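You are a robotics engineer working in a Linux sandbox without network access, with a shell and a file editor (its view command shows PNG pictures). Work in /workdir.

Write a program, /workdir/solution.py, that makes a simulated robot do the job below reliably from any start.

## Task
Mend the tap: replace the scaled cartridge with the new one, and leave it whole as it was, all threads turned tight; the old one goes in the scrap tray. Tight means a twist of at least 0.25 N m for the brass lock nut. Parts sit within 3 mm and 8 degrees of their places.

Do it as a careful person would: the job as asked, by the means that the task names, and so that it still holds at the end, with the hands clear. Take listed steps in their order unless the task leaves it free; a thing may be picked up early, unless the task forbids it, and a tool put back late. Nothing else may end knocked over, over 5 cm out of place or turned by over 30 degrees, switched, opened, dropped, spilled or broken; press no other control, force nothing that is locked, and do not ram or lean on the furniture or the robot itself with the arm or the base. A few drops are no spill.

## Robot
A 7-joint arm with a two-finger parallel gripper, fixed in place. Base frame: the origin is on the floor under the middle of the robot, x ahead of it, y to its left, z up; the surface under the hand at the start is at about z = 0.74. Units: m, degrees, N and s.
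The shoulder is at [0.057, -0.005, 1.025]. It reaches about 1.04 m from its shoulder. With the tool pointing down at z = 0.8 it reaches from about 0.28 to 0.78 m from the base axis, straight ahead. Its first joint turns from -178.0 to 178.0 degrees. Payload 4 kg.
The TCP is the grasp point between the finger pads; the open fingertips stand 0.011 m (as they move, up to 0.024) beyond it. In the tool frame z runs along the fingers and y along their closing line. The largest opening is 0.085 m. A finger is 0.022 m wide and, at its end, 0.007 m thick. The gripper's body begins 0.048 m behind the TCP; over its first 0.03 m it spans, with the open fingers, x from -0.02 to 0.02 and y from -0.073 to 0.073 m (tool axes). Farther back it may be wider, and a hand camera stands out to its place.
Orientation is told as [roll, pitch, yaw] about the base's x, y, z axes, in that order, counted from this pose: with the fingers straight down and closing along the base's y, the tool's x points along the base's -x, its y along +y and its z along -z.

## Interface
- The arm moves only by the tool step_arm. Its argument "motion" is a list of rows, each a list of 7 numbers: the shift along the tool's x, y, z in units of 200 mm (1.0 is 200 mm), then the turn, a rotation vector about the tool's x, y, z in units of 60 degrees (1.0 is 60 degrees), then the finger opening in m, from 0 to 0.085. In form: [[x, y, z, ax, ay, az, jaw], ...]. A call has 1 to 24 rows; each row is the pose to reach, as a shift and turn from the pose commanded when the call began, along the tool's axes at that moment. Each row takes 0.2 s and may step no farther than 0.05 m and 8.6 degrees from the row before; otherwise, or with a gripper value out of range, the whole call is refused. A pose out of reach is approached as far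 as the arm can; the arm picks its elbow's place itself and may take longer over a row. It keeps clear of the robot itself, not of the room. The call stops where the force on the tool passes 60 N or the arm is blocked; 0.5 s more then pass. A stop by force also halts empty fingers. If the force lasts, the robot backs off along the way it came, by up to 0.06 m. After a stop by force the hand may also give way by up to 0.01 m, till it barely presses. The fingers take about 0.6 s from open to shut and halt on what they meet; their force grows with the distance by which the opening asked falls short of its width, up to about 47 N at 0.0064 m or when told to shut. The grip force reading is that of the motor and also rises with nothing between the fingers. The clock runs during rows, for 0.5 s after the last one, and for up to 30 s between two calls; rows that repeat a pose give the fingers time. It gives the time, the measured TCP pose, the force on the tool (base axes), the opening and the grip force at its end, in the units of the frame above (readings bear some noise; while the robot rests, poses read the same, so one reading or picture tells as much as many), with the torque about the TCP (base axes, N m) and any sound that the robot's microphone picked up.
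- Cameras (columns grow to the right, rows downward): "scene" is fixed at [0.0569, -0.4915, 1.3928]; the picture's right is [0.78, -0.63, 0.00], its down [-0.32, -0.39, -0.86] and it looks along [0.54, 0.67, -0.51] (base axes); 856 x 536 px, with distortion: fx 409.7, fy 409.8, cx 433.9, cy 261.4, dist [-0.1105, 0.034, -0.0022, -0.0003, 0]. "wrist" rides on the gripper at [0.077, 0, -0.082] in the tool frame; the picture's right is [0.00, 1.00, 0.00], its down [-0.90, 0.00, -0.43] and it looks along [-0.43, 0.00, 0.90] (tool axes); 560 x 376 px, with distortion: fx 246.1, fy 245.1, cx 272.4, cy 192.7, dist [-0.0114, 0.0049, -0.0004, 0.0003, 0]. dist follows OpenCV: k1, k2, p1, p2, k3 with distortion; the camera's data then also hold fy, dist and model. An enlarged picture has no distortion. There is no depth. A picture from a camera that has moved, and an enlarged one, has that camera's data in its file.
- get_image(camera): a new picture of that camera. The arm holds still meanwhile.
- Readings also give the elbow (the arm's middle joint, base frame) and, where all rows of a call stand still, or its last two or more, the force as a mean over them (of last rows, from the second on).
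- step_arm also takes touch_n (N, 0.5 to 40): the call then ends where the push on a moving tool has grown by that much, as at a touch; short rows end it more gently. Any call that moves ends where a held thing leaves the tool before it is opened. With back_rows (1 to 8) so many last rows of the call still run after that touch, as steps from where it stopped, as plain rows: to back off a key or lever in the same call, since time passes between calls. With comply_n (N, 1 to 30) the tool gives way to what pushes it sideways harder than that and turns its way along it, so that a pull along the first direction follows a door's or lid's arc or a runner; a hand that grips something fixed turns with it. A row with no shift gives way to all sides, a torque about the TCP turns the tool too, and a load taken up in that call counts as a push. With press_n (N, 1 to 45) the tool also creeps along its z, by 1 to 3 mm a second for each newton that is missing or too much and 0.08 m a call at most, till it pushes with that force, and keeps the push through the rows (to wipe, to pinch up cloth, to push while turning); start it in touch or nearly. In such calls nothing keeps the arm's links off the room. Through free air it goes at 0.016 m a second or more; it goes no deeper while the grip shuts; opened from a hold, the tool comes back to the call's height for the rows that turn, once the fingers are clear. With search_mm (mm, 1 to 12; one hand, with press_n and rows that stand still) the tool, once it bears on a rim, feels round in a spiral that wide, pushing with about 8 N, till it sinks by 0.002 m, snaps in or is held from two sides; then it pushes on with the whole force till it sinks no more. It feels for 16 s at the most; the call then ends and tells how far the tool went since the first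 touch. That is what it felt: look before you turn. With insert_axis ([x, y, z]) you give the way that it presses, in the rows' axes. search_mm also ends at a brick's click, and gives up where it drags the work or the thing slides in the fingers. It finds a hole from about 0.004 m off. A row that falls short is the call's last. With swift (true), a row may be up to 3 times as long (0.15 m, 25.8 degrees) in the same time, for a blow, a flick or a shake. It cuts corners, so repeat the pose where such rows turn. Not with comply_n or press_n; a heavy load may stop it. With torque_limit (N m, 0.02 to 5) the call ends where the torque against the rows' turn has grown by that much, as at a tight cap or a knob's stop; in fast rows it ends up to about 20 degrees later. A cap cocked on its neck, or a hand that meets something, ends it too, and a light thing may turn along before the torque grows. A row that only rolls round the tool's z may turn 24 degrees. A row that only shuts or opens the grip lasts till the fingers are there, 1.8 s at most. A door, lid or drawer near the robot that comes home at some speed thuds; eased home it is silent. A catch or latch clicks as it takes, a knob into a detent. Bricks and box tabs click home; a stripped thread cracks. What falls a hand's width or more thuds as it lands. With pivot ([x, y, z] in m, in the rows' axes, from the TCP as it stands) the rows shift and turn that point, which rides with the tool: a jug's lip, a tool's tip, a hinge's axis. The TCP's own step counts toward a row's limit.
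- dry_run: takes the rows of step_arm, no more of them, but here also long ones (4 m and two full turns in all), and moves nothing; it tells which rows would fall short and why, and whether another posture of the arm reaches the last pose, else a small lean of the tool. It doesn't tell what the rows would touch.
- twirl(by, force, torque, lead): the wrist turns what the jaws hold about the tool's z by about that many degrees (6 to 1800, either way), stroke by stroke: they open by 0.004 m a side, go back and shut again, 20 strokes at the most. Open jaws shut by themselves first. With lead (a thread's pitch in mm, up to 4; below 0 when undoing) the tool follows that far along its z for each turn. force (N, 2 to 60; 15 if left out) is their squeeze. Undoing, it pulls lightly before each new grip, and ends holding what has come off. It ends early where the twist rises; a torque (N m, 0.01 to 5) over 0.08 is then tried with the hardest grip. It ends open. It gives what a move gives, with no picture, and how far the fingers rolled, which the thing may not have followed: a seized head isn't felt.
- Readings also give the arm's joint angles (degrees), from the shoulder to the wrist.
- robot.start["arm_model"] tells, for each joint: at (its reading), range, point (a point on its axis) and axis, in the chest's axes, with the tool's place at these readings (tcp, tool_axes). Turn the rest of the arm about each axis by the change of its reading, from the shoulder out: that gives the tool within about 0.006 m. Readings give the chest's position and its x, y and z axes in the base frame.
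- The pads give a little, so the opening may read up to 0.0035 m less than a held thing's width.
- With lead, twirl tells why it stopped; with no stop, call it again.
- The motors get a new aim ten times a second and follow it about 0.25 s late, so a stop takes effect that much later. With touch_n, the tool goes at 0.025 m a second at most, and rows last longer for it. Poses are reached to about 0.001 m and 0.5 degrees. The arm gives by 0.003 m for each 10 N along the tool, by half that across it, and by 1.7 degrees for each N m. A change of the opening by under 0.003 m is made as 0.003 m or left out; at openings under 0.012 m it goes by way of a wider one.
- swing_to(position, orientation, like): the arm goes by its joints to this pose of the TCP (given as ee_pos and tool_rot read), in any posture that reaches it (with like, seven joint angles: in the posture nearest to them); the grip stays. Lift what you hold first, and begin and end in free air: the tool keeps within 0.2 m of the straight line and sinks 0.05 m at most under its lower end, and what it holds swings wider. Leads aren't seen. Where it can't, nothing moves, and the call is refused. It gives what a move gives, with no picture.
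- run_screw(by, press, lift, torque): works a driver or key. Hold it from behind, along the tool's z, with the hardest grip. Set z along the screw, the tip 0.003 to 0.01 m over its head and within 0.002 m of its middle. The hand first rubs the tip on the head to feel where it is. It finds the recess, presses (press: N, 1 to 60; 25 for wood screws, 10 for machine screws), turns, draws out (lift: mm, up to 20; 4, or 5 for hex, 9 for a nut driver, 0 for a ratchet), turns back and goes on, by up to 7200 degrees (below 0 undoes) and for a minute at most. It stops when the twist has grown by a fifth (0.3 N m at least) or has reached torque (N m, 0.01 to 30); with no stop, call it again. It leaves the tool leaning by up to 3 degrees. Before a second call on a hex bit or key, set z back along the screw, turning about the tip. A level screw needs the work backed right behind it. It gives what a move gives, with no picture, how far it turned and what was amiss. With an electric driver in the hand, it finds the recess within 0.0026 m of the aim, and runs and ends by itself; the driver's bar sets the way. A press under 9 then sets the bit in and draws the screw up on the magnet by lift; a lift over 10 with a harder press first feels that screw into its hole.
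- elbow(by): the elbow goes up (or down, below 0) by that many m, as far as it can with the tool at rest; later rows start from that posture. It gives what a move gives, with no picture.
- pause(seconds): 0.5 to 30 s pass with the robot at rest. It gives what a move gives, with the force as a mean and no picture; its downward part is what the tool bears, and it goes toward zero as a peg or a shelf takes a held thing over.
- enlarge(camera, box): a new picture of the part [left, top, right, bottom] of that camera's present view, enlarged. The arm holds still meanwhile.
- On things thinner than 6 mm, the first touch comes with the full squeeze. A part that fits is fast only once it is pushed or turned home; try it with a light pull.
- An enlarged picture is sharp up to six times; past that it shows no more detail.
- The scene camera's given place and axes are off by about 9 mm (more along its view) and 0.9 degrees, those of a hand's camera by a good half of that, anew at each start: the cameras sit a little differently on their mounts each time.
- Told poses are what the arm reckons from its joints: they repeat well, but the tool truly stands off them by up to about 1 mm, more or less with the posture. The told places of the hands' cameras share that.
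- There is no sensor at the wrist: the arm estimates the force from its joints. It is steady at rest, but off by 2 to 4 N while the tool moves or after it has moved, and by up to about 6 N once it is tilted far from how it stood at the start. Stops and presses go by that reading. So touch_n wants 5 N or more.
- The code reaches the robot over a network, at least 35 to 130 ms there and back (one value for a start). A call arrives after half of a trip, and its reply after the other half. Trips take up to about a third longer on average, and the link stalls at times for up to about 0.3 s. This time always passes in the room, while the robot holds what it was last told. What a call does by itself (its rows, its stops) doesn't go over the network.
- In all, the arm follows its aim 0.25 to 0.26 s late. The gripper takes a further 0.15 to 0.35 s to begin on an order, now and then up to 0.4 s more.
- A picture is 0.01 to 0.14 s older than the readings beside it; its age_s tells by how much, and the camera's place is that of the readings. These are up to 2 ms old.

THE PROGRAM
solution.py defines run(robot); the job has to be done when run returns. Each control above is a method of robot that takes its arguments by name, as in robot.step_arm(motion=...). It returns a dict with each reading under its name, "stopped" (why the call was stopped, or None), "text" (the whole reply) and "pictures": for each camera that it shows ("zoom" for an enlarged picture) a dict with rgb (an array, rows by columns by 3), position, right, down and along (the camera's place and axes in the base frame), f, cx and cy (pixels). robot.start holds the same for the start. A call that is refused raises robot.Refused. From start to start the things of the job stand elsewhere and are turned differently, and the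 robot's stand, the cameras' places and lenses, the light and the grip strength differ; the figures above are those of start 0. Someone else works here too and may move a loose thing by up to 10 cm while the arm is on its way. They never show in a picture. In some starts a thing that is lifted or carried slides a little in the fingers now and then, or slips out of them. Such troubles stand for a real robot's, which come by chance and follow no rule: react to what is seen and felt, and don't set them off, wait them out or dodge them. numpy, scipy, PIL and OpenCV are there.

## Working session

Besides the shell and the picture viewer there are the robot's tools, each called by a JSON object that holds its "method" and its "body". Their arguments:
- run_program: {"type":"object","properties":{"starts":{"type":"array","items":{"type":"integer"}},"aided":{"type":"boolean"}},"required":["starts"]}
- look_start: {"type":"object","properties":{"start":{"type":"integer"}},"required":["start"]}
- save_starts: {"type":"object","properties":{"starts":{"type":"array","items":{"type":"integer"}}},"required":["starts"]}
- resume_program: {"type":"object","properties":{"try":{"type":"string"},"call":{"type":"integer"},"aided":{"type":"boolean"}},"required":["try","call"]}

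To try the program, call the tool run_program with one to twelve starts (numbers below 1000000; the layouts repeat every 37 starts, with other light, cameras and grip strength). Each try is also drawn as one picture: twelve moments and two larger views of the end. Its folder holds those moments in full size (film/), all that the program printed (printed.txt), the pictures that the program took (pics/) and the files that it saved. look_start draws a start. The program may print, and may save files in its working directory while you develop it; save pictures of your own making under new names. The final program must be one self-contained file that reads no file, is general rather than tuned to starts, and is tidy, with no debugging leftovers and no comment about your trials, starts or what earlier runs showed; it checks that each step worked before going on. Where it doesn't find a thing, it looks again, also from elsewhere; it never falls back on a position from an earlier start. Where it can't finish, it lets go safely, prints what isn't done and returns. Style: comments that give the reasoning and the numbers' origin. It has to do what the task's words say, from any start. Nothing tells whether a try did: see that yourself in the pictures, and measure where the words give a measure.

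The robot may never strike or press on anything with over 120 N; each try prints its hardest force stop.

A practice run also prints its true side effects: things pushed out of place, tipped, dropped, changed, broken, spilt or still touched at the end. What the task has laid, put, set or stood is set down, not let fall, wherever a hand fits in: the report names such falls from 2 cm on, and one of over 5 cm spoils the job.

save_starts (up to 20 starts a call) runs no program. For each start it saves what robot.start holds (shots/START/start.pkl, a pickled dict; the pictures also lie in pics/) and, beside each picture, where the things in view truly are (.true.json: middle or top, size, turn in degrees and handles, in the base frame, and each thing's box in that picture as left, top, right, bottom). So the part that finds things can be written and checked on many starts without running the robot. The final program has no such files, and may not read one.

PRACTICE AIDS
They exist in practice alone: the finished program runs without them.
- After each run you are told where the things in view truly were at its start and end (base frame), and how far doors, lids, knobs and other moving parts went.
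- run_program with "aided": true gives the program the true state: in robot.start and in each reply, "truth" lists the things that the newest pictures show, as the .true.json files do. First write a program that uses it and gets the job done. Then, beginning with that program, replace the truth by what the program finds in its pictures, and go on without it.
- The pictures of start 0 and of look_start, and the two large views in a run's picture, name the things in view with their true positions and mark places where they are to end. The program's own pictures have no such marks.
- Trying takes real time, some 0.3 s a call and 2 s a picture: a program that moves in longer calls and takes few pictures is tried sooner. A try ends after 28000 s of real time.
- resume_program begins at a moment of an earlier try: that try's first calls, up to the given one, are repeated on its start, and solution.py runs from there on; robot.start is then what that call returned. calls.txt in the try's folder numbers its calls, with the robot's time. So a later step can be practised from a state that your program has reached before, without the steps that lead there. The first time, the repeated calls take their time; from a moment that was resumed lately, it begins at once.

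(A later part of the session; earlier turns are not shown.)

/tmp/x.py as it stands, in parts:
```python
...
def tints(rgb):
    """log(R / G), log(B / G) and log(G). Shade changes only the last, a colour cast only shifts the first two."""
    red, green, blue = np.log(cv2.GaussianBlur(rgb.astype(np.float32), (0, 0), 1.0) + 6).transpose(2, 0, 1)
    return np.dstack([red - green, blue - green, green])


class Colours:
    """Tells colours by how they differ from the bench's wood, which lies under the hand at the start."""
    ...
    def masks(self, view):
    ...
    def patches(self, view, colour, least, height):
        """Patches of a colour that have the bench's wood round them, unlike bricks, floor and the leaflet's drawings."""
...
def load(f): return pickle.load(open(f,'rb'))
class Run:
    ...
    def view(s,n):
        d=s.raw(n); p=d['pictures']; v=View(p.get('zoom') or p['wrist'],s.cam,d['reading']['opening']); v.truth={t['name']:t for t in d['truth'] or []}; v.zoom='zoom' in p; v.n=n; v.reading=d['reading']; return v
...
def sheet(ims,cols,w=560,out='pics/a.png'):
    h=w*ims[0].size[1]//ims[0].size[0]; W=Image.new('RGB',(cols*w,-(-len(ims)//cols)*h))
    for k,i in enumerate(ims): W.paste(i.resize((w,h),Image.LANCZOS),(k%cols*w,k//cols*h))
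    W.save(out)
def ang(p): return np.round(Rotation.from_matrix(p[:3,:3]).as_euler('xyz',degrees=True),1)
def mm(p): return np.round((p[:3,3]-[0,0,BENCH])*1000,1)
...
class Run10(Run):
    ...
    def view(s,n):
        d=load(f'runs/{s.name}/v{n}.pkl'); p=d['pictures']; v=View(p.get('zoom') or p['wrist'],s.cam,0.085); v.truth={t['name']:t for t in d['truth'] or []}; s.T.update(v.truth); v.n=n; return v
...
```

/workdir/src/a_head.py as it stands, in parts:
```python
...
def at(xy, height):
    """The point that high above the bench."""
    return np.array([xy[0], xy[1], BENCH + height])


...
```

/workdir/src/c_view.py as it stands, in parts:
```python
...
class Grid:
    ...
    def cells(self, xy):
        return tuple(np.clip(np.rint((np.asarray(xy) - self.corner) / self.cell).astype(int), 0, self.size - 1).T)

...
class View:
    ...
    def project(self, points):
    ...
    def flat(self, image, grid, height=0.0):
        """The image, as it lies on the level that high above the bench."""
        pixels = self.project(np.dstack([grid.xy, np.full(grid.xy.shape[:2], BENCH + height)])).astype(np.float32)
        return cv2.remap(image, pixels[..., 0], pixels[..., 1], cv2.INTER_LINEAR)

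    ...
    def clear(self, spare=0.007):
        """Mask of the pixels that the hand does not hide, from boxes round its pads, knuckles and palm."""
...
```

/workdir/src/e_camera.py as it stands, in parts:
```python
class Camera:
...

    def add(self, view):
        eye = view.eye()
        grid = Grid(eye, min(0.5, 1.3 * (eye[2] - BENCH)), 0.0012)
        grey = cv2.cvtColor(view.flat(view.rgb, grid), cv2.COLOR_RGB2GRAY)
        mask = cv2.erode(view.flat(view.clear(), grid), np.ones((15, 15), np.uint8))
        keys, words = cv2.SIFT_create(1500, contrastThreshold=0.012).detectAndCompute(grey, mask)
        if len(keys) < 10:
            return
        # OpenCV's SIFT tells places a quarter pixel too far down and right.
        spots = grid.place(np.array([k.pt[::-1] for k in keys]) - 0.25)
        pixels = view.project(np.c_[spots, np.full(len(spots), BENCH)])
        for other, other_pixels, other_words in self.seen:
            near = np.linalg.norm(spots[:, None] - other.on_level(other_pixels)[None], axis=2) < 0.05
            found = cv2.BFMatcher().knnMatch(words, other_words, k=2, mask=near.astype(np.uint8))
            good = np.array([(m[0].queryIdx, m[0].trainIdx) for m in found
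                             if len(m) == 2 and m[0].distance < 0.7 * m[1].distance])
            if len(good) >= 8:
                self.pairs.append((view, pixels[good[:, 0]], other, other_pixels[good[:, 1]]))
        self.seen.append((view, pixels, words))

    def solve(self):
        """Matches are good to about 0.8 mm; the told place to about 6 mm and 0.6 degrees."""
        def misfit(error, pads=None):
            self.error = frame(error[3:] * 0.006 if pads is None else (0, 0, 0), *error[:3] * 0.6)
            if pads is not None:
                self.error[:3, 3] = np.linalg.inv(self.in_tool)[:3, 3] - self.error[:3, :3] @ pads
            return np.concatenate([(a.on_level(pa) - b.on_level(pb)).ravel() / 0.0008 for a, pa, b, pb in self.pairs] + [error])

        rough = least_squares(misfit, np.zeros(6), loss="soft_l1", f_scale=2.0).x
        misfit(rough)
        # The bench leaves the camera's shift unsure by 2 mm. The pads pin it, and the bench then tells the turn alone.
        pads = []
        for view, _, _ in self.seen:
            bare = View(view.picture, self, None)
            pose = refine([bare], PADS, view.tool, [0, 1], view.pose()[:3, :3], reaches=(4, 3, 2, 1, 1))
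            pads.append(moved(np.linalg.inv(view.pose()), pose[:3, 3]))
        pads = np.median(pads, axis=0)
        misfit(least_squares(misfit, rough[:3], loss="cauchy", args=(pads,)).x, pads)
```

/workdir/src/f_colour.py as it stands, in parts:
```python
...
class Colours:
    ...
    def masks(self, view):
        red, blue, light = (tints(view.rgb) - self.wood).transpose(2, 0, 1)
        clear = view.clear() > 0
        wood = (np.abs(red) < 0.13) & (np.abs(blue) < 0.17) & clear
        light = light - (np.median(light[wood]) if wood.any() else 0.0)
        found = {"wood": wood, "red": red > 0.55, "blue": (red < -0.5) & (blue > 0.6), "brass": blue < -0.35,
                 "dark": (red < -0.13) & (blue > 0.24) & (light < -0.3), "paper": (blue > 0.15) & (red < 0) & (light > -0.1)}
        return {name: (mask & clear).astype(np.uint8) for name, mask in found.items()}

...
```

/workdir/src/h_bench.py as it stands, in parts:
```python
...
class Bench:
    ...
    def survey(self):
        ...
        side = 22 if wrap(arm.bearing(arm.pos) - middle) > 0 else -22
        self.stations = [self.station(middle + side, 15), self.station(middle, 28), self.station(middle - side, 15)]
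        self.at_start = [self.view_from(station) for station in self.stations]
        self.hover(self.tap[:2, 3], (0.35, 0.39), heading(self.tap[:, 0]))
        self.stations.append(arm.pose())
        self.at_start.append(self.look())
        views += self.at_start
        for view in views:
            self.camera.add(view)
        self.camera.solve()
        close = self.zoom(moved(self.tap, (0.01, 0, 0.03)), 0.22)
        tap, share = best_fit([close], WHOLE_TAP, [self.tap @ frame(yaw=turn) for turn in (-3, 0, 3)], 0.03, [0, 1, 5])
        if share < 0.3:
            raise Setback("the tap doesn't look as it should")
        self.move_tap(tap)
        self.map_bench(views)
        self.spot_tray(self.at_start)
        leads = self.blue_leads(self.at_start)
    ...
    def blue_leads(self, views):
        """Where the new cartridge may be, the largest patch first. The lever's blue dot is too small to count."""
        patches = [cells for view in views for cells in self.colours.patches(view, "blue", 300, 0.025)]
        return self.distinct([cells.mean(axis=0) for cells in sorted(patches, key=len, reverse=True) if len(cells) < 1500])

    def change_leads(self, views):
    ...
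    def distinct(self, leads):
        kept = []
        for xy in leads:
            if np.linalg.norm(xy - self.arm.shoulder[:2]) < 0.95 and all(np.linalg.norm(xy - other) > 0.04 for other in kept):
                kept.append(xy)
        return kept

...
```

```bash
cd /workdir && for f in dev/mk.sh dev/x.sh dev/lg.sh dev/log.py dev/main.py dev/full.py dev/lib.py dev/t_survey.py dev/pm.py; do echo "=== $f"; cat $f; done; ls dev runs
```

```text
=== dev/mk.sh
#!/bin/bash
cd /workdir; cat src/[a-y]_*.py dev/log.py "$@" > solution.py; python3 -m py_compile solution.py && python3 -m pyflakes solution.py 2>/dev/null; wc -l solution.py
=== dev/x.sh
#!/bin/bash
cd /workdir; f=$1; shift; cat src/[a-y]_*.py dev/lib.py $f > /tmp/x.py; python3 /tmp/x.py "$@"
=== dev/lg.sh
#!/bin/bash
# compact view of a log: dir from to
awk -v a=${2:-0} -v b=${3:-9999} '{ if ($1 ~ /^[0-9]+$/) n=$1; if (n>=a && n<=b) print }' /workdir/runs/$1/log.txt | sed -e "s/, / /g; s/stopped in row/STOP/; s/the force on the tool changed by as much as was asked.*/touch/; s/: the commanded.*//; s/-0\.0\b/0/g; s/\b0\.0\b/0/g; s/chrome //; s/^     T/  T/" | cut -c1-${4:-200}
=== dev/log.py


# ---------------------------------------------------------------- development only
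import pickle, sys
class Spy:
    """Logs every call and keeps every picture."""
    def __init__(s, robot):
        s.r=robot; s.start=robot.start; s.Refused=robot.Refused; s.n=0; s.tag=''; s.truth={}; s.f=open('log.txt','w'); s.last=robot.start
        s.keep(robot.start,'start')
    def say(s,*a):
        print(*a,file=s.f,flush=True)
    def keep(s,r,name):
        for t in r.get('truth') or []:
            if 'centre' in t: s.truth[t['name']]=t
        if r['pictures']:
            pics={k:v for k,v in r['pictures'].items() if k!='scene' or name!='start'}
            pickle.dump(dict(pictures=pics,truth=r.get('truth'),reading={k:v for k,v in s.last.items() if k not in('pictures','truth')}),open(f'p{s.n:03d}_{name}.pkl','wb'))
    def __getattr__(s,name):
        def call(**kw):
            r=getattr(s.r,name)(**kw); s.n+=1
            tag=[]; f=sys._getframe(1)
            while f and len(tag)<2:
                if f.f_code.co_name not in('run','call','look','zoom','grip','release','<lambda>','<module>','send','go','attempt','mend','travel','view_from','<listcomp>','<genexpr>'): tag.append(f.f_code.co_name)
                f=f.f_back
            if 'ee_pos' in r:
                s.last=r
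                keys=('mean force','time','ee_pos','tool_rot','ft_','opening','grip_force','joint angles','elbow','chest','joints allow')
                x=[l[:110] for l in r['text'].split('\n') if not l.startswith(keys)]
                o={k:v for k,v in kw.items() if k not in('motion','swift')}
                p=r['ee_pos']
                s.say(s.n,tag[0],f"t{r['time']} n{len(kw.get('motion',[]))} [{p[0]*1e3:.1f} {p[1]*1e3:.1f} {(p[2]-.74)*1e3:.1f}]",r['tool_rot'],'F',r.get('mean force',r['ft_force']),'Tz',r['ft_torque'][2],'op',round(r['opening']*1e3,1),round(r['grip_force']),'q7',round(r['joint angles'][6]),o or '',x or '')
            if name=='dry_run': s.say(s.n,'dry',r['text'][:90]); return r
            s.keep(r,'_'.join(tag[::-1]))
            return r
        return call
    def tell(s,*names):
        for n,t in s.truth.items():
            if any(k in n for k in names): s.say('     T',n,t['centre'],t['yaw'],'tilt',t['tilt'],t['foot_top_z'])
=== dev/main.py
def _a(p): return np.round(Rotation.from_matrix(p[:3,:3]).as_euler('xyz',degrees=True),1).tolist()
def _m(p,z=0): return np.round((p[:3,3]-[0,0,z])*1000,1).tolist()
def spy_on(robot):
    import builtins
    spy=Spy(robot); g=globals(); bf=g['best_fit']
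    def best(views,shape,*a,**k):
        p,s=bf(views,shape,*a,**k); nm=[n for n,v in g.items() if v is shape][0]
        spy.say('   fit',nm,round(s,2),*((_m(p,BENCH),_a(p),int(match(views,shape,p)[1])) if p is not None else ())); return p,s
    g['best_fit']=best
    def note(self,view,score,change):
        f=sys._getframe(1).f_code.co_name
        spy.say('   note',f,[round(float(x),4) if isinstance(x,(float,np.floating)) else x for x in score if np.ndim(x)==0],*((_m(change),_a(change)) if change is not None else ()))
        if self.held and spy.truth: spy.tell({OLD:'scaled'}.get(self.held,self.held))
    Job.note=note
    def pr(*a): spy.say('>>>',*a); builtins.print(f'[{spy.n}]',*a)
    g['print']=pr
    run_=Arm.run
    return spy
def keep_state(job,spy):
    """State after every attempt, for resumed runs."""
    att=job.attempt
    def attempt(*a):
        r=att(*a); spy.say('=== done',a[0].__name__,*a[1:],r,'tap',_m(job.tap,BENCH) if job.tap is not None else None)
        st={k:v for k,v in job.__dict__.items() if k not in('robot','arm','attempt')}
        if a[0].__name__=='survey':
            for v in job.at_start+[x[0] for x in job.camera.seen]: v.found_edges=None
            pickle.dump(st,open('state_survey.pkl','wb')); spy.say('   leaflet',job.leaflet is not None and (_m(job.leaflet,BENCH),_a(job.leaflet)),'cam',_m(job.camera.error),_a(job.camera.error))
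        pickle.dump({k:st[k] for k in('tap','tray','places','held','in_hand')},open(f'state_{spy.n:03d}.pkl','wb'))
        return r
    job.attempt=attempt
=== dev/full.py
def run(robot):
    spy=spy_on(robot); job=Job(spy); keep_state(job,spy); job.mend()
=== dev/lib.py

import pickle,glob,time,sys
from PIL import Image,ImageDraw
def load(f): return pickle.load(open(f,'rb'))
class Run:
    def __init__(s,name,cal=(2,4)):
        s.name=name; d=s.raw(0); st=dict(d['reading'],pictures=d['pictures']); s.start=st
        s.cam=Camera(st)
        for n in (0,)+tuple(cal): s.cam.add(s.view(n))
        s.cam.solve()
    def raw(s,n): return load(glob.glob(f'runs/{s.name}/p{n:03d}_*.pkl')[0])
    def nums(s,tag): return sorted(int(f.split('/p')[-1][:3]) for f in glob.glob(f'runs/{s.name}/p*{tag}*.pkl'))
    def view(s,n):
        d=s.raw(n); p=d['pictures']; v=View(p.get('zoom') or p['wrist'],s.cam,d['reading']['opening']); v.truth={t['name']:t for t in d['truth'] or []}; v.zoom='zoom' in p; v.n=n; v.reading=d['reading']; return v
def overlay(view,items,k=1,text=''):
    im=Image.fromarray(view.rgb).resize((560*k,376*k),Image.LANCZOS); d=ImageDraw.Draw(im)
    for shape,pose in items:
        if pose is None: continue
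        for u,v in (drawn(view,shape,pose)[1]+.5)*k: d.point((u,v),fill=(0,255,0)); d.point((u+1,v),fill=(0,255,0))
    d.text((3,3),text,fill=(255,255,0)); return im
def sheet(ims,cols,w=560,out='pics/a.png'):
    h=w*ims[0].size[1]//ims[0].size[0]; W=Image.new('RGB',(cols*w,-(-len(ims)//cols)*h))
    for k,i in enumerate(ims): W.paste(i.resize((w,h),Image.LANCZOS),(k%cols*w,k//cols*h))
    W.save(out)
def ang(p): return np.round(Rotation.from_matrix(p[:3,:3]).as_euler('xyz',degrees=True),1)
def mm(p): return np.round((p[:3,3]-[0,0,BENCH])*1000,1)
np.set_printoptions(suppress=True,linewidth=200)
class Run10(Run):
    def __init__(s,k):
        s.name=f'010_start{k}'; s.start=load(f'runs/{s.name}/vA.pkl'); s.cam=Camera(s.start); s.T={}
        for n in 'ABC': s.cam.add(s.view(n))
        s.cam.solve()
    def view(s,n):
        d=load(f'runs/{s.name}/v{n}.pkl'); p=d['pictures']; v=View(p.get('zoom') or p['wrist'],s.cam,0.085); v.truth={t['name']:t for t in d['truth'] or []}; s.T.update(v.truth); v.n=n; return v
=== dev/t_survey.py
class Fake:
    def __init__(s,st): s.start=st
for k in (0,4,11,18,20,21,23,24,27,28,32,33):
    t0=time.time(); R=Run(f'013_start{k}',(2,4,6,8,10)); st=dict(load(f'shots/{k}/start.pkl'),pictures=R.start['pictures'])
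    B=Job(Fake(st)); B.camera=R.cam; vs=[R.view(n) for n in (0,2,4,6,8,10)]; T={}
    for v in vs: T.update(v.truth)
    taps=[B.spot_tap(v) for v in vs[:2]]; tt=np.array(T['chrome dome shroud']['centre'][:2])
    B.tap=[t for t in taps+[B.spot_tap(vs[2])] if t is not None][0]
    z=R.view(11); p,sh=best_fit([z],WHOLE_TAP,[B.tap@frame(yaw=t) for t in(-3,0,3)],0.03,[0,1,5]); B.tap=p
    B.map_bench(vs); B.spot_tray(vs[2:]); L=B.blue_leads(vs[2:]); lf=T.get('mixer tap leaflet')
    le=None
    if lf and B.leaflet is not None:
        y=lf['yaw']-90; le=np.round(moved(np.linalg.inv(frame(at(np.array(lf['centre'][:2])+0.0965*unit(y),0),y)),B.leaflet[:3,3])[:2]*1000),round(wrap(ang(B.leaflet)[2]-y))
    tr=T['scrap tray']; tc=np.array(tr.get('top',tr.get('centre'))[:2])
    print(k,[t is not None for t in taps],'tap',np.round((p[:2,3]-tt)*1000,1),round(wrap(ang(p)[2],90),1),round(sh,2),'tray',B.tray is not None and (np.round((B.tray[:2,3]-tc)*1000),round(wrap(ang(B.tray)[2]-tr['yaw'],180))),'blue',[int(np.linalg.norm(l-T['new cartridge']['centre'][:2])*1000) for l in L],'leaf',B.leaflet is not None,le,'inland',np.round(B.inland[1][B.inland[0].cells(moved(B.tap,[[0.1,0,0],[0.3,0,0],[0.2,0.3,0],[0.2,-0.3,0]])[:,:2])],2),round(time.time()-t0),flush=True)
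=== dev/pm.py
import sys,pickle,glob,numpy as np
from PIL import Image,ImageDraw
# pm.py cols width run:n,n,n ...
cols,w=int(sys.argv[1]),int(sys.argv[2]); h=w*376//560; fs=[]
for a in sys.argv[3:]:
    r,ns=a.split(':')
    fs+=[glob.glob(f'runs/{r}/p{int(n):03d}_*.pkl')[0] for n in ns.split(',')]
W=Image.new('RGB',(cols*w,-(-len(fs)//cols)*h))
for k,f in enumerate(fs):
    c=list(pickle.load(open(f,'rb'))['pictures'].values())[0]
    i=Image.fromarray(c['rgb']).resize((w,h),Image.LANCZOS); ImageDraw.Draw(i).text((3,3),f[5:-4],fill=(255,255,0)); W.paste(i,(k%cols*w,k//cols*h))
W.save('pics/a.png')
dev:
aided1.py
e1.py
fitshape.py
full.py
lg.sh
lib.py
log.py
main.py
mk.sh
pm.py
shapes0.py
survey.py
survey2.py
t_cal.py
t_survey.py
v0.py
x.sh

runs:
002_start1
004_start0
005_start0
006_start0
007_start0
008_start0
009_start0
010_start11
010_start13
010_start24
010_start32
010_start4
010_start6
011_start13
011_start24
011_start4
011_start6
012_start6
013_start0
013_start11
013_start18
013_start20
013_start21
013_start23
013_start24
013_start27
013_start28
013_start32
013_start33
013_start4
```

```bash
cd /workdir && cat > dev/t_blue.py <<'EOF'
ims=[]
for k in (18,28,32,33,0,20):
    R=Run(f'013_start{k}',(2,4)); C=Colours(R.view(0))
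    for n in (4,6,8,10):
        v=R.view(n); t=v.truth.get('new cartridge')
        if not t: continue
        c=np.array(t['centre']); px=v.project(c); u,w=int(px[0]),int(px[1])
        if not(5<u<555 and 5<w<370): continue
        T=tints(v.rgb)-C.wood; 
        pts=np.array([v.project(c+[0,0,dz]) for dz in (-0.025,-0.015,-0.005,0.003)]).astype(int)
        m=C.masks(v)['blue']
        print(k,n,np.round(C.wood,2),[np.round(T[min(375,max(0,b)),min(559,max(0,a))],2).tolist() for a,b in pts],m[max(0,w-25):w+25,max(0,u-25):u+25].sum(), [len(c) for c in C.patches(v,'blue',50,0.025)])
        im=Image.fromarray(v.rgb).crop((u-42,w-28,u+42,w+28)).resize((280,188),Image.LANCZOS); ImageDraw.Draw(im).text((2,2),f'{k} {n}',fill=(255,255,0)); ims.append(im)
sheet(ims,5,280)
EOF
dev/x.sh dev/t_blue.py
```

```text
18 4 [ 0.12 -0.28  5.12] [[-0.4300000071525574, 0.7099999785423279, -0.8799999952316284], [-0.4300000071525574, 0.7099999785423279, -0.7400000095367432], [-0.3799999952316284, 0.6600000262260437, -0.6100000143051147], [-0.33000001311302185, 0.6200000047683716, -0.550000011920929]] 0 []
18 6 [ 0.12 -0.28  5.12] [[-0.38999998569488525, 0.6700000166893005, -1.190000057220459], [-0.44999998807907104, 0.7200000286102295, -1.2699999809265137], [-0.4699999988079071, 0.7200000286102295, -1.350000023841858], [-0.3199999928474426, 0.5899999737739563, -0.699999988079071]] 7 []
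18 8 [ 0.12 -0.28  5.12] [[0.07999999821186066, 0.1599999964237213, -1.5700000524520874], [0.07999999821186066, 0.10000000149011612, -1.8899999856948853], [0.05000000074505806, 0.11999999731779099, -1.940000057220459], [0.05999999865889549, 0.11999999731779099, -1.8899999856948853]] 0 []
18 10 [ 0.12 -0.28  5.12] [[-0.25999999046325684, 0.5299999713897705, -1.159999966621399], [-0.4099999964237213, 0.7099999785423279, -1.190000057220459], [-0.44999998807907104, 0.7099999785423279, -1.3300000429153442], [-0.3700000047683716, 0.6600000262260437, -1.1299999952316284]] 0 []
28 4 [ 0.09 -0.21  5.04] [[-0.5600000023841858, 0.7699999809265137, -0.75], [-0.4099999964237213, 0.6800000071525574, -0.6899999976158142], [-0.3100000023841858, 0.5799999833106995, -0.6700000166893005], [-0.20000000298023224, 0.41999998688697815, -0.5]] 96 [100]
28 6 [ 0.09 -0.21  5.04] [[-0.3400000035762787, 0.6499999761581421, -1.159999966621399], [-0.33000001311302185, 0.6299999952316284, -1.0700000524520874], [-0.3400000035762787, 0.6200000047683716, -0.8500000238418579], [-0.3400000035762787, 0.6200000047683716, -0.8500000238418579]] 0 []
28 8 [ 0.09 -0.21  5.04] [[-0.41999998688697815, 0.699999988079071, -1.3600000143051147], [-0.4399999976158142, 0.7099999785423279, -1.2999999523162842], [-0.3400000035762787, 0.6399999856948853, -0.800000011920929], [-0.2800000011920929, 0.5699999928474426, -0.6800000071525574]] 0 []
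28 10 [ 0.09 -0.21  5.04] [[-0.14000000059604645, 0.25999999046325684, -0.3100000023841858], [-0.14000000059604645, 0.27000001072883606, -0.20000000298023224], [-0.12999999523162842, 0.25999999046325684, -0.10999999940395355], [-0.12999999523162842, 0.25999999046325684, -0.05000000074505806]] 0 []
32 4 [ 0.09 -0.2   5.04] [[-0.0, 0.009999999776482582, 0.11999999731779099], [0.0, 0.0, 0.14000000059604645], [-0.0, 0.0, 0.1599999964237213], [0.0, 0.009999999776482582, 0.17000000178813934]] 0 [25]
32 6 [ 0.09 -0.2   5.04] [[0.0, 0.019999999552965164, 0.3100000023841858], [0.0, 0.019999999552965164, 0.3100000023841858], [0.0, 0.019999999552965164, 0.30000001192092896], [0.0, 0.009999999776482582, 0.27000001072883606]] 6 []
32 8 [ 0.09 -0.2   5.04] [[-0.4300000071525574, 0.6700000166893005, -0.44999998807907104], [-0.4000000059604645, 0.6499999761581421, -0.49000000953674316], [-0.33000001311302185, 0.5899999737739563, -0.5099999904632568], [-0.25, 0.5, -0.4699999988079071]] 0 []
32 10 [ 0.09 -0.2   5.04] [[0.0, -0.009999999776482582, 0.15000000596046448], [0.0, 0.009999999776482582, 0.23000000417232513], [-0.009999999776482582, 0.009999999776482582, 0.25], [-0.009999999776482582, 0.0, 0.25]] 17 [15]
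33 4 [ 0.12 -0.26  5.07] [[-0.5199999809265137, 0.7400000095367432, -0.6000000238418579], [-0.46000000834465027, 0.699999988079071, -0.5699999928474426], [-0.3100000023841858, 0.550000011920929, -0.3799999952316284], [-0.23999999463558197, 0.46000000834465027, -0.25]] 64 [63]
33 6 [ 0.12 -0.26  5.07] [[-0.4099999964237213, 0.699999988079071, -0.7900000214576721], [-0.3100000023841858, 0.5799999833106995, -0.6200000047683716], [-0.25, 0.49000000953674316, -0.550000011920929], [-0.1899999976158142, 0.4000000059604645, -0.38999998569488525]] 0 []
33 8 [ 0.12 -0.26  5.07] [[-0.46000000834465027, 0.7300000190734863, -0.8500000238418579], [-0.5400000214576721, 0.7900000214576721, -1.059999942779541], [-0.6100000143051147, 0.8199999928474426, -1.0399999618530273], [-0.4699999988079071, 0.7200000286102295, -0.6299999952316284]] 24 [24]
33 10 [ 0.12 -0.26  5.07] [[-0.44999998807907104, 0.7400000095367432, -1.5299999713897705], [-0.4399999976158142, 0.699999988079071, -1.649999976158142], [-0.28999999165534973, 0.5799999833106995, -1.0700000524520874], [-0.2199999988079071, 0.5199999809265137, -0.75]] 0 []
0 4 [ 0.09 -0.26  5.12] [[-0.44999998807907104, 0.7300000190734863, -0.6899999976158142], [-0.28999999165534973, 0.5899999737739563, -0.5600000023841858], [-0.18000000715255737, 0.4300000071525574, -0.3100000023841858], [-0.12999999523162842, 0.3199999928474426, -0.10999999940395355]] 110 [90]
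0 8 [ 0.09 -0.26  5.12] [[-0.5600000023841858, 0.75, -1.100000023841858], [-0.6299999952316284, 0.8100000023841858, -1.2699999809265137], [-0.6600000262260437, 0.8299999833106995, -1.2999999523162842], [-0.5400000214576721, 0.7699999809265137, -0.949999988079071]] 154 [138]
0 10 [ 0.09 -0.26  5.12] [[-0.6299999952316284, 0.8199999928474426, -1.1799999475479126], [-0.6899999976158142, 0.8199999928474426, -1.1799999475479126], [-0.5400000214576721, 0.7599999904632568, -0.8199999928474426], [-0.4099999964237213, 0.699999988079071, -0.8199999928474426]] 405 [105]
20 4 [ 0.14 -0.21  5.16] [[-0.550000011920929, 0.7799999713897705, -0.7099999785423279], [-0.4399999976158142, 0.7099999785423279, -0.6600000262260437], [-0.2199999988079071, 0.44999998807907104, -0.25], [-0.14000000059604645, 0.28999999165534973, 0.10000000149011612]] 152 [127]
20 8 [ 0.14 -0.21  5.16] [[-0.6200000047683716, 0.8100000023841858, -0.8999999761581421], [-0.699999988079071, 0.8700000047683716, -1.2799999713897705], [-0.5699999928474426, 0.7699999809265137, -0.8799999952316284], [-0.4300000071525574, 0.6600000262260437, -0.7900000214576721]] 196 [176]
```

View /workdir/pics/a.png

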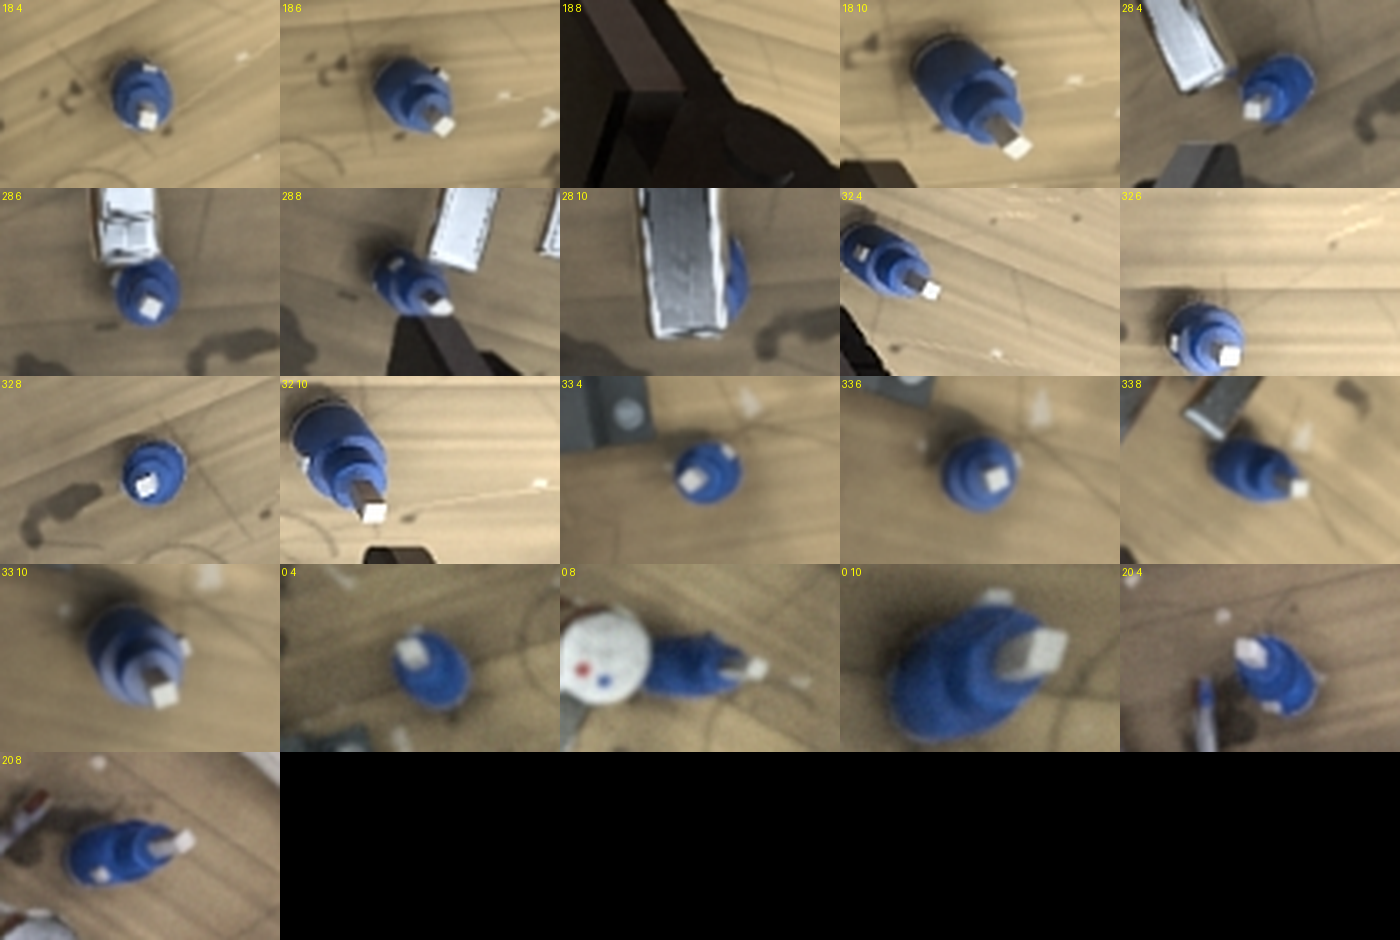

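```bash
cd /workdir && sed -i 's/"blue": (red < -0.5) & (blue > 0.6)/"blue": (red < -0.27) \& (blue - red > 0.85)/' src/f_colour.py && grep -n '"blue"' src/f_colour.py && cat > dev/t_b2.py <<'EOF'
for cal in ((2,4),(2,4,6,8,10)):
    R=Run('013_start32',cal); print(mm(R.cam.error)+[0,0,740],ang(R.cam.error),len(R.cam.pairs))
    for n in (0,2,4,6,8,10):
        v=R.view(n); t=v.truth.get('new cartridge'); C=Colours(R.view(0))
        print(n,t and t['centre'],[ (len(c),np.round(c.mean(0),3)) for c in C.patches(v,'blue',100,0.025)])
EOF
dev/x.sh dev/t_b2.py; dev/x.sh dev/t_survey.py
```

```text
24:        found = {"wood": wood, "red": red > 0.55, "blue": (red < -0.27) & (blue - red > 0.85), "brass": blue < -0.35,
[-3.6  2.2 67.3] [-0.2 -0.3  0.3] 3
0 [0.511, -0.127, 0.775] [(268, array([ 0.498, -0.088]))]
2 [0.511, -0.127, 0.775] []
4 [0.511, -0.127, 0.775] [(129, array([ 0.501, -0.081]))]
6 [0.511, -0.127, 0.775] [(48, array([ 0.488, -0.105]))]
8 [0.511, -0.127, 0.775] [(117, array([ 0.51 , -0.132]))]
10 [0.511, -0.127, 0.775] [(151, array([ 0.512, -0.1  ]))]
[ 0.7 -1.9 -1. ] [-0.1  0.   0.1] 15
0 [0.511, -0.127, 0.775] [(296, array([ 0.503, -0.128]))]
2 [0.511, -0.127, 0.775] []
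4 [0.511, -0.127, 0.775] []
6 [0.511, -0.127, 0.775] [(63, array([ 0.512, -0.127]))]
8 [0.511, -0.127, 0.775] [(157, array([ 0.511, -0.133]))]
10 [0.511, -0.127, 0.775] [(103, array([ 0.517, -0.126]))]
0 [False, True] tap [-0.9 -0.4] 0.0 0.51 tray (array([ 1., -2.]), 1) blue [3, 632] leaf True None inland [0.35 0.22 0.25 0.3 ] 6
4 [False, True] tap [-0.2  0.8] 0.1 0.61 tray (array([0., 2.]), 0) blue [2] leaf True (array([ -3., -11.]), 0) inland [0.35 0.24 0.18 0.2 ] 6
11 [True, True] tap [-1.3  1. ] 0.2 0.53 tray (array([-1.,  4.]), 0) blue [3, 644] leaf True (array([-3., -9.]), 1) inland [0.28 0.13 0.23 0.21] 7
18 [True, True] tap [-1.6 -0.3] -0.2 0.6 tray (array([ 1., -0.]), -2) blue [524, 4] leaf True (array([-0., -8.]), 0) inland [0.28 0.13 0.21 0.24] 7
20 [True, True] tap [-2.1 -0.9] 0.2 0.57 tray (array([-2., -6.]), -2) blue [1] leaf True (array([ 2., -7.]), 1) inland [0.31 0.11 0.2  0.21] 6
21 [True, True] tap [-0.1  1.7] 0.0 0.55 tray (array([1., 2.]), 0) blue [1, 747] leaf True None inland [0.33 0.13 0.13 0.16] 7
23 [True, True] tap [-1.1  0. ] -0.2 0.56 tray (array([-1.,  0.]), 0) blue [1, 471] leaf True (array([-1., -3.]), 0) inland [0.29 0.1  0.2  0.23] 7
24 [True, True] tap [-0.7  0.8] 0.1 0.56 tray (array([-0.,  2.]), 1) blue [3] leaf True (array([-2., -5.]), 1) inland [0.29 0.11 0.2  0.21] 7
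27 [True, True] tap [-0.1 -1.2] 0.1 0.56 tray (array([ 2., -0.]), -1) blue [2, 477] leaf True (array([-2., -2.]), 1) inland [0.3  0.13 0.2  0.18] 7
28 [True, True] tap [-1.2  0.2] 0.3 0.56 tray (array([-2.,  0.]), 0) blue [1] leaf True (array([-2., -2.]), 1) inland [0.34 0.14 0.29 0.28] 9
32 [False, True] tap [-1.6 -1.2] -0.1 0.6 tray (array([-1., -1.]), 0) blue [5] leaf True None inland [0.33 0.14 0.2  0.3 ] 6
33 [False, True] tap [-0.4 -0.7] 0.4 0.57 tray (array([0., 1.]), 0) blue [2] leaf True None inland [0.3  0.1  0.21 0.2 ] 8
```

```bash
cd /workdir && cat > dev/t_b3.py <<'EOF'
ims=[]
for k in (0,11,18,21,23,27):
    R=Run(f'013_start{k}',(2,4,6,8,10)); C=Colours(R.view(0)); T={}
    for n in (4,6,8,10): T.update(R.view(n).truth)
    print(k,list(T))
    for n in (4,6,8,10):
        v=R.view(n)
        for c in C.patches(v,'blue',300,0.025):
            xy=c.mean(0)
            if np.linalg.norm(xy-T['new cartridge']['centre'][:2])>0.05:
                im=Image.fromarray(v.rgb); d=ImageDraw.Draw(im); u,w=v.project(at(xy,0.025)); d.ellipse((u-15,w-15,u+15,w+15),outline=(255,0,0)); d.text((2,2),f'{k} {n} {len(c)}',fill=(255,255,0)); ims.append(im)
sheet(ims[:9],3,460)
EOF
dev/x.sh dev/t_b3.py
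```

```text
0 ['new cartridge', 'chrome dome shroud', 'chrome mixer lever', 'scrap tray']
11 ['new cartridge', 'chrome dome shroud', 'chrome mixer lever', 'scrap tray', 'mixer tap leaflet']
18 ['new cartridge', 'chrome dome shroud', 'chrome mixer lever', 'scrap tray', 'mixer tap leaflet']
21 ['new cartridge', 'chrome dome shroud', 'chrome mixer lever', 'scrap tray']
23 ['new cartridge', 'chrome dome shroud', 'chrome mixer lever', 'scrap tray', 'mixer tap leaflet']
27 ['new cartridge', 'chrome dome shroud', 'chrome mixer lever', 'scrap tray', 'mixer tap leaflet']
```

View /workdir/pics/a.png

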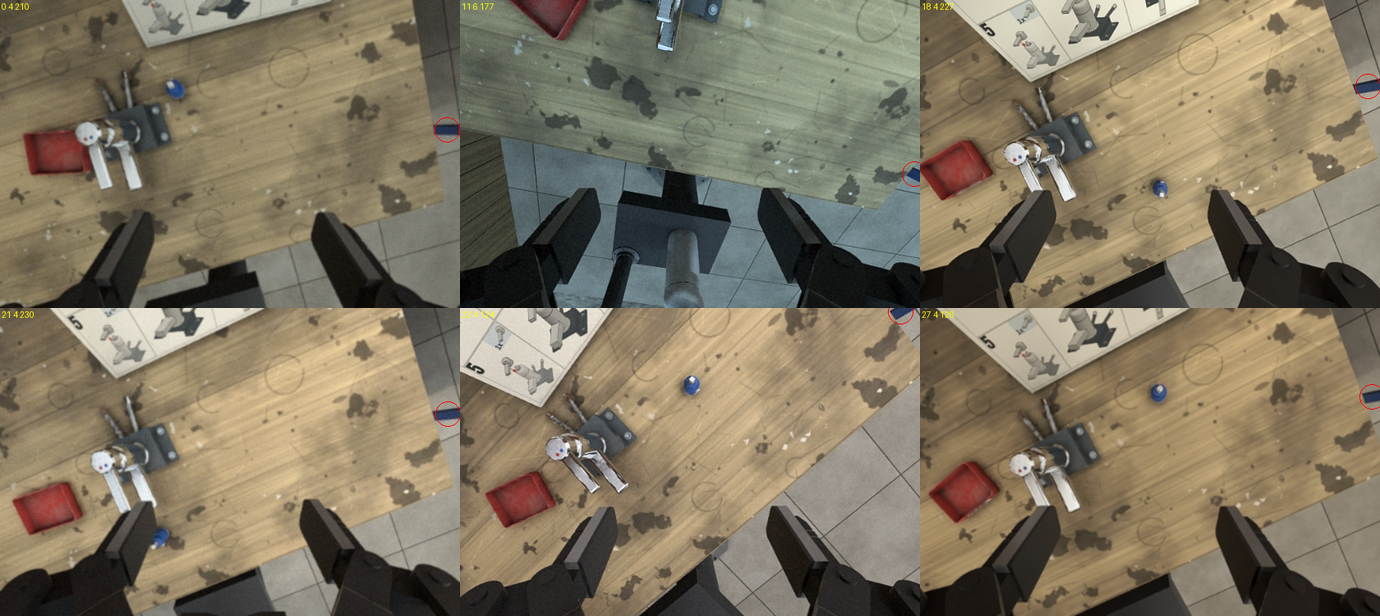

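```bash
cd /workdir && python3 - <<'EOF'
import re
p='src/h_bench.py'; s=open(p).read()
s=s.replace('''            if np.linalg.norm(xy - self.arm.shoulder[:2]) < 0.95 and all(np.linalg.norm(xy - other) > 0.04 for other in kept):
                kept.append(xy)''','''            on_bench = np.linalg.norm(xy - self.arm.shoulder[:2]) < 0.95 and self.inland[1][self.inland[0].cells(xy)] > 0.012
            if on_bench and all(np.linalg.norm(xy - other) > 0.04 for other in kept):
                kept.append(xy)''')
s=s.replace('''            self.camera.add(view)
''','''            self.camera.add(view, self.colours.masks(view)["wood"])
''')
open(p,'w').write(s)
p='src/e_camera.py'; s=open(p).read()
s=s.replace('''    def add(self, view):
''','''    def add(self, view, wood):
''')
s=s.replace('''        mask = cv2.erode(view.flat(view.clear(), grid), np.ones((15, 15), np.uint8))
''','''        mask = cv2.morphologyEx(view.flat(wood, grid), cv2.MORPH_CLOSE, np.ones((15, 15), np.uint8))
        mask = cv2.erode(mask * view.flat(view.clear(), grid), np.ones((15, 15), np.uint8))
''')
s=s.replace('rough = least_squares(misfit, np.zeros(6), loss="soft_l1", f_scale=2.0).x','rough = least_squares(misfit, np.zeros(6), loss="soft_l1", f_scale=2.0, bounds=(-3, 3)).x')
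s=s.replace('loss="cauchy", args=(pads,)).x','loss="cauchy", bounds=(-3.5, 3.5), args=(pads,)).x')
open(p,'w').write(s)
p='dev/lib.py'; s=open(p).read()
s=s.replace("        for n in (0,)+tuple(cal): s.cam.add(s.view(n))","        s.col=Colours(s.view(0))\n        for n in (0,)+tuple(cal): v=s.view(n); s.cam.add(v,s.col.masks(v)['wood'])")
open(p,'w').write(s)
EOF
cat > dev/t_cal2.py <<'EOF'
for k in (0,4,11,18,20,21,23,24,27,28,32,33):
    for cal in ((2,4),(2,4,6,8,10)):
        R=Run(f'013_start{k}',cal); print(k,np.round(R.cam.error[:3,3]*1000,1),ang(R.cam.error),sum(len(p[1]) for p in R.cam.pairs),end=' | ')
    print()
EOF
dev/x.sh dev/t_cal2.py; dev/x.sh dev/t_survey.py
```

```text
0 [-5.3 -5.3  9.5] [-0.2  0.3 -0.2] 695 | 0 [-5.5 -5.4  9.6] [-0.2  0.3 -0.3] 2199 | 
4 [-0.7  7.5  4.1] [-0.5  0.1 -0.2] 642 | 4 [-0.9  7.3  4.2] [-0.5  0.1 -0.3] 2621 | 
11 [ 1.1  9.2 11.5] [ 0.1  0.5 -0.2] 403 | 11 [1.3 7.9 9.8] [-0.1  0.5  0. ] 2221 | 
18 [5.8 4.3 6. ] [-0.8  0.6  0.1] 633 | 18 [6.1 4.9 6.6] [-0.7  0.6 -0. ] 3534 | 
20 [-7.5 -2.3 -8.9] [-0.2 -0.1 -0.7] 538 | 20 [ -6.7  -0.8 -13.9] [-0.1 -0.1 -0.4] 3074 | 
21 [-2.1  3.8  0.2] [-0.   0.3  0.5] 614 | 21 [-2.5  3.5 -0.8] [-0.1  0.4  0.5] 2764 | 
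23 [-3.7  0.5  2.3] [ 0.  -0.4  0.3] 475 | 23 [-3.5  0.6  3. ] [ 0.  -0.4  0.4] 2673 | 
24 [-3.5 -2.9 -0.9] [-0.2  0.3 -0.3] 555 | 24 [-3.3 -2.6  0. ] [-0.1  0.3 -0.2] 2690 | 
27 [4.5 1.1 7.8] [-0.4 -0.5 -0. ] 740 | 27 [4.4 1.2 8.2] [-0.4 -0.5 -0. ] 3168 | 
28 [-1.  -3.2  0.7] [ 0.1 -0.2  0.2] 738 | 28 [-1.2 -1.5 -7.1] [ 0.3 -0.3  0. ] 2750 | 
32 [-1.5 -4.7 18.2] [-0.6  0.  -0.2] 668 | 32 [ 0.6 -1.7 -1.3] [-0.1  0.   0.1] 2192 | 
33 [ 2.5  0.2 -7. ] [-0.3  0.3  0.4] 734 | 33 [ 2.5 -0.5 -8.2] [-0.4  0.3  0.5] 2980 | 
0 [False, True] tap [-0.8 -0.4] 0.0 0.51 tray (array([ 1., -2.]), 1) blue [3, 632] leaf True None inland [0.35 0.22 0.23 0.3 ] 14
4 [False, True] tap [-0.1  0.4] 0.1 0.61 tray (array([0., 1.]), 0) blue [2] leaf True (array([ -3., -11.]), 1) inland [0.32 0.26 0.19 0.21] 11
11 [True, True] tap [-0.9  1.1] 0.2 0.53 tray (array([-0.,  4.]), 0) blue [2, 645] leaf True (array([-3., -9.]), 1) inland [0.28 0.14 0.23 0.21] 11
18 [True, True] tap [-1.4 -0.3] -0.3 0.6 tray (array([1., 0.]), -2) blue [525, 4] leaf True (array([-0., -8.]), 0) inland [0.28 0.13 0.21 0.24] 12
20 [True, True] tap [-2.  -0.9] 0.2 0.57 tray (array([-3., -5.]), -2) blue [1] leaf True (array([ 2., -7.]), 1) inland [0.32 0.12 0.2  0.21] 10
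21 [True, True] tap [-0.2  1.5] 0.0 0.55 tray (array([2., 1.]), 0) blue [1, 747] leaf True None inland [0.33 0.13 0.13 0.16] 8
23 [True, True] tap [-0.7 -0. ] -0.2 0.56 tray (array([-1.,  0.]), 0) blue [1, 471] leaf True (array([-1., -3.]), 0) inland [0.29 0.1  0.21 0.23] 7
24 [True, True] tap [-0.6  0.8] 0.1 0.56 tray (array([-0.,  2.]), 1) blue [3] leaf True (array([-2., -5.]), 1) inland [0.29 0.11 0.2  0.21] 9
27 [True, True] tap [-0.1 -1.2] 0.1 0.56 tray (array([ 2., -0.]), -1) blue [2, 477] leaf True (array([-2., -2.]), 1) inland [0.3  0.13 0.2  0.18] 10
28 [True, True] tap [-1.1  0.2] 0.3 0.56 tray (array([-1.,  0.]), 0) blue [1] leaf True (array([-2., -2.]), 1) inland [0.34 0.14 0.29 0.28] 10
32 [False, True] tap [-1.5 -1.1] 0.0 0.6 tray (array([-1., -1.]), 0) blue [5] leaf True None inland [0.33 0.14 0.2  0.3 ] 11
33 [False, True] tap [-0.3 -0.6] 0.4 0.57 tray (array([0., 1.]), 0) blue [2] leaf True None inland [0.3  0.1  0.21 0.2 ] 10
```

```bash
cd /workdir && python3 - <<'EOF'
p='src/h_bench.py'; s=open(p).read()
s=s.replace('''        """Where the new cartridge may be, the largest patch first. The lever's blue dot is too small to count."""
        patches = [cells for view in views for cells in self.colours.patches(view, "blue", 300, 0.025)]
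        return self.distinct([cells.mean(axis=0) for cells in sorted(patches, key=len, reverse=True) if len(cells) < 1500])
''','''        """Where the new cartridge may be, nearest to the tap first. The blue marks on lever and hose are too small to count."""
        patches = [cells for view in views for cells in self.colours.patches(view, "blue", 300, 0.025)]
        leads = self.distinct([cells.mean(axis=0) for cells in sorted(patches, key=len, reverse=True) if len(cells) < 1500])
        return sorted(leads, key=lambda xy: np.linalg.norm(xy - self.tap[:2, 3]))
''')
open(p,'w').write(s)
EOF
python3 - <<'EOF'
import pickle
d=pickle.load(open('/workdir/shots/0/start.pkl','rb'))
print([k for k in d]); print(d['arm_model'].keys())
import glob
f=sorted(glob.glob('/workdir/runs/011_start4/p*.pkl'))
for x in f:
    r=pickle.load(open(x,'rb'))['reading']
    if 'heard' in r.get('text',''): print(x,{k:v for k,v in r.items() if k not in('text','arm_model')}); break
else: print('none with heard')
EOF
grep -h -m3 "heard" runs/011_start4/log.txt | cut -c1-260; dev/mk.sh dev/main.py dev/full.py
```

```text
['stopped', 'text', 'time', 'ee_pos', 'tool_rot', 'ft_force', 'ft_torque', 'opening', 'grip_force', 'joint angles', 'elbow', 'chest position', 'chest axes', 'pictures', 'arm_model']
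dict_keys(['at', 'range', 'point', 'axis', 'slides', 'tcp', 'tool_axes'])
/workdir/runs/011_start4/p009_pull_in_hand.pkl {'stopped': None, 'time': 10.7, 'ee_pos': [0.1502, -0.5506, 0.9353], 'tool_rot': [-0.3, 0.1, 89.8], 'ft_force': [-0.9, 0.5, 0.0], 'ft_torque': [-0.08, -0.12, 0.07], 'opening': 0.0419, 'grip_force': 41.9, 'joint angles': [-76.1, 38.6, 9.0, 72.0, -6.2, 69.8, -4.8], 'elbow': [0.1179, -0.2569, 1.3529], "joints allow a turn about the tool's z of": [200.0, -220.0], 'chest position': [0.0001, -0.0001, 1.0248], 'chest axes': [[1.0, 0.0, 0.0], [0.0, 1.0, 0.0], [0.0, 0.0, 1.0]], 'heard': 'pop'}
8 pull t10.7 n7 [150.2 -550.6 195.3] [-0.3, 0.1, 89.8] F [-0.9, 0.5, 0.0] Tz 0.07 op 41.9 42 q7 -5  ['heard: pop']
17 pull t24.9 n11 [150.8 -549.7 194.9] [0.2, 0.1, 9.2] F [-0.3, -0.1, -0.5] Tz 0.03 op 55.2 42 q7 -59  ['heard: pop']
121 insert t230.1 n5 [150.4 -550.0 160.4] [0.1, 0.8, 90.2] F [-3.86, 7.94, 27.47] Tz 0.27 op 41.9 40 q7 -29  ['heard: snap']
1453 solution.py
```

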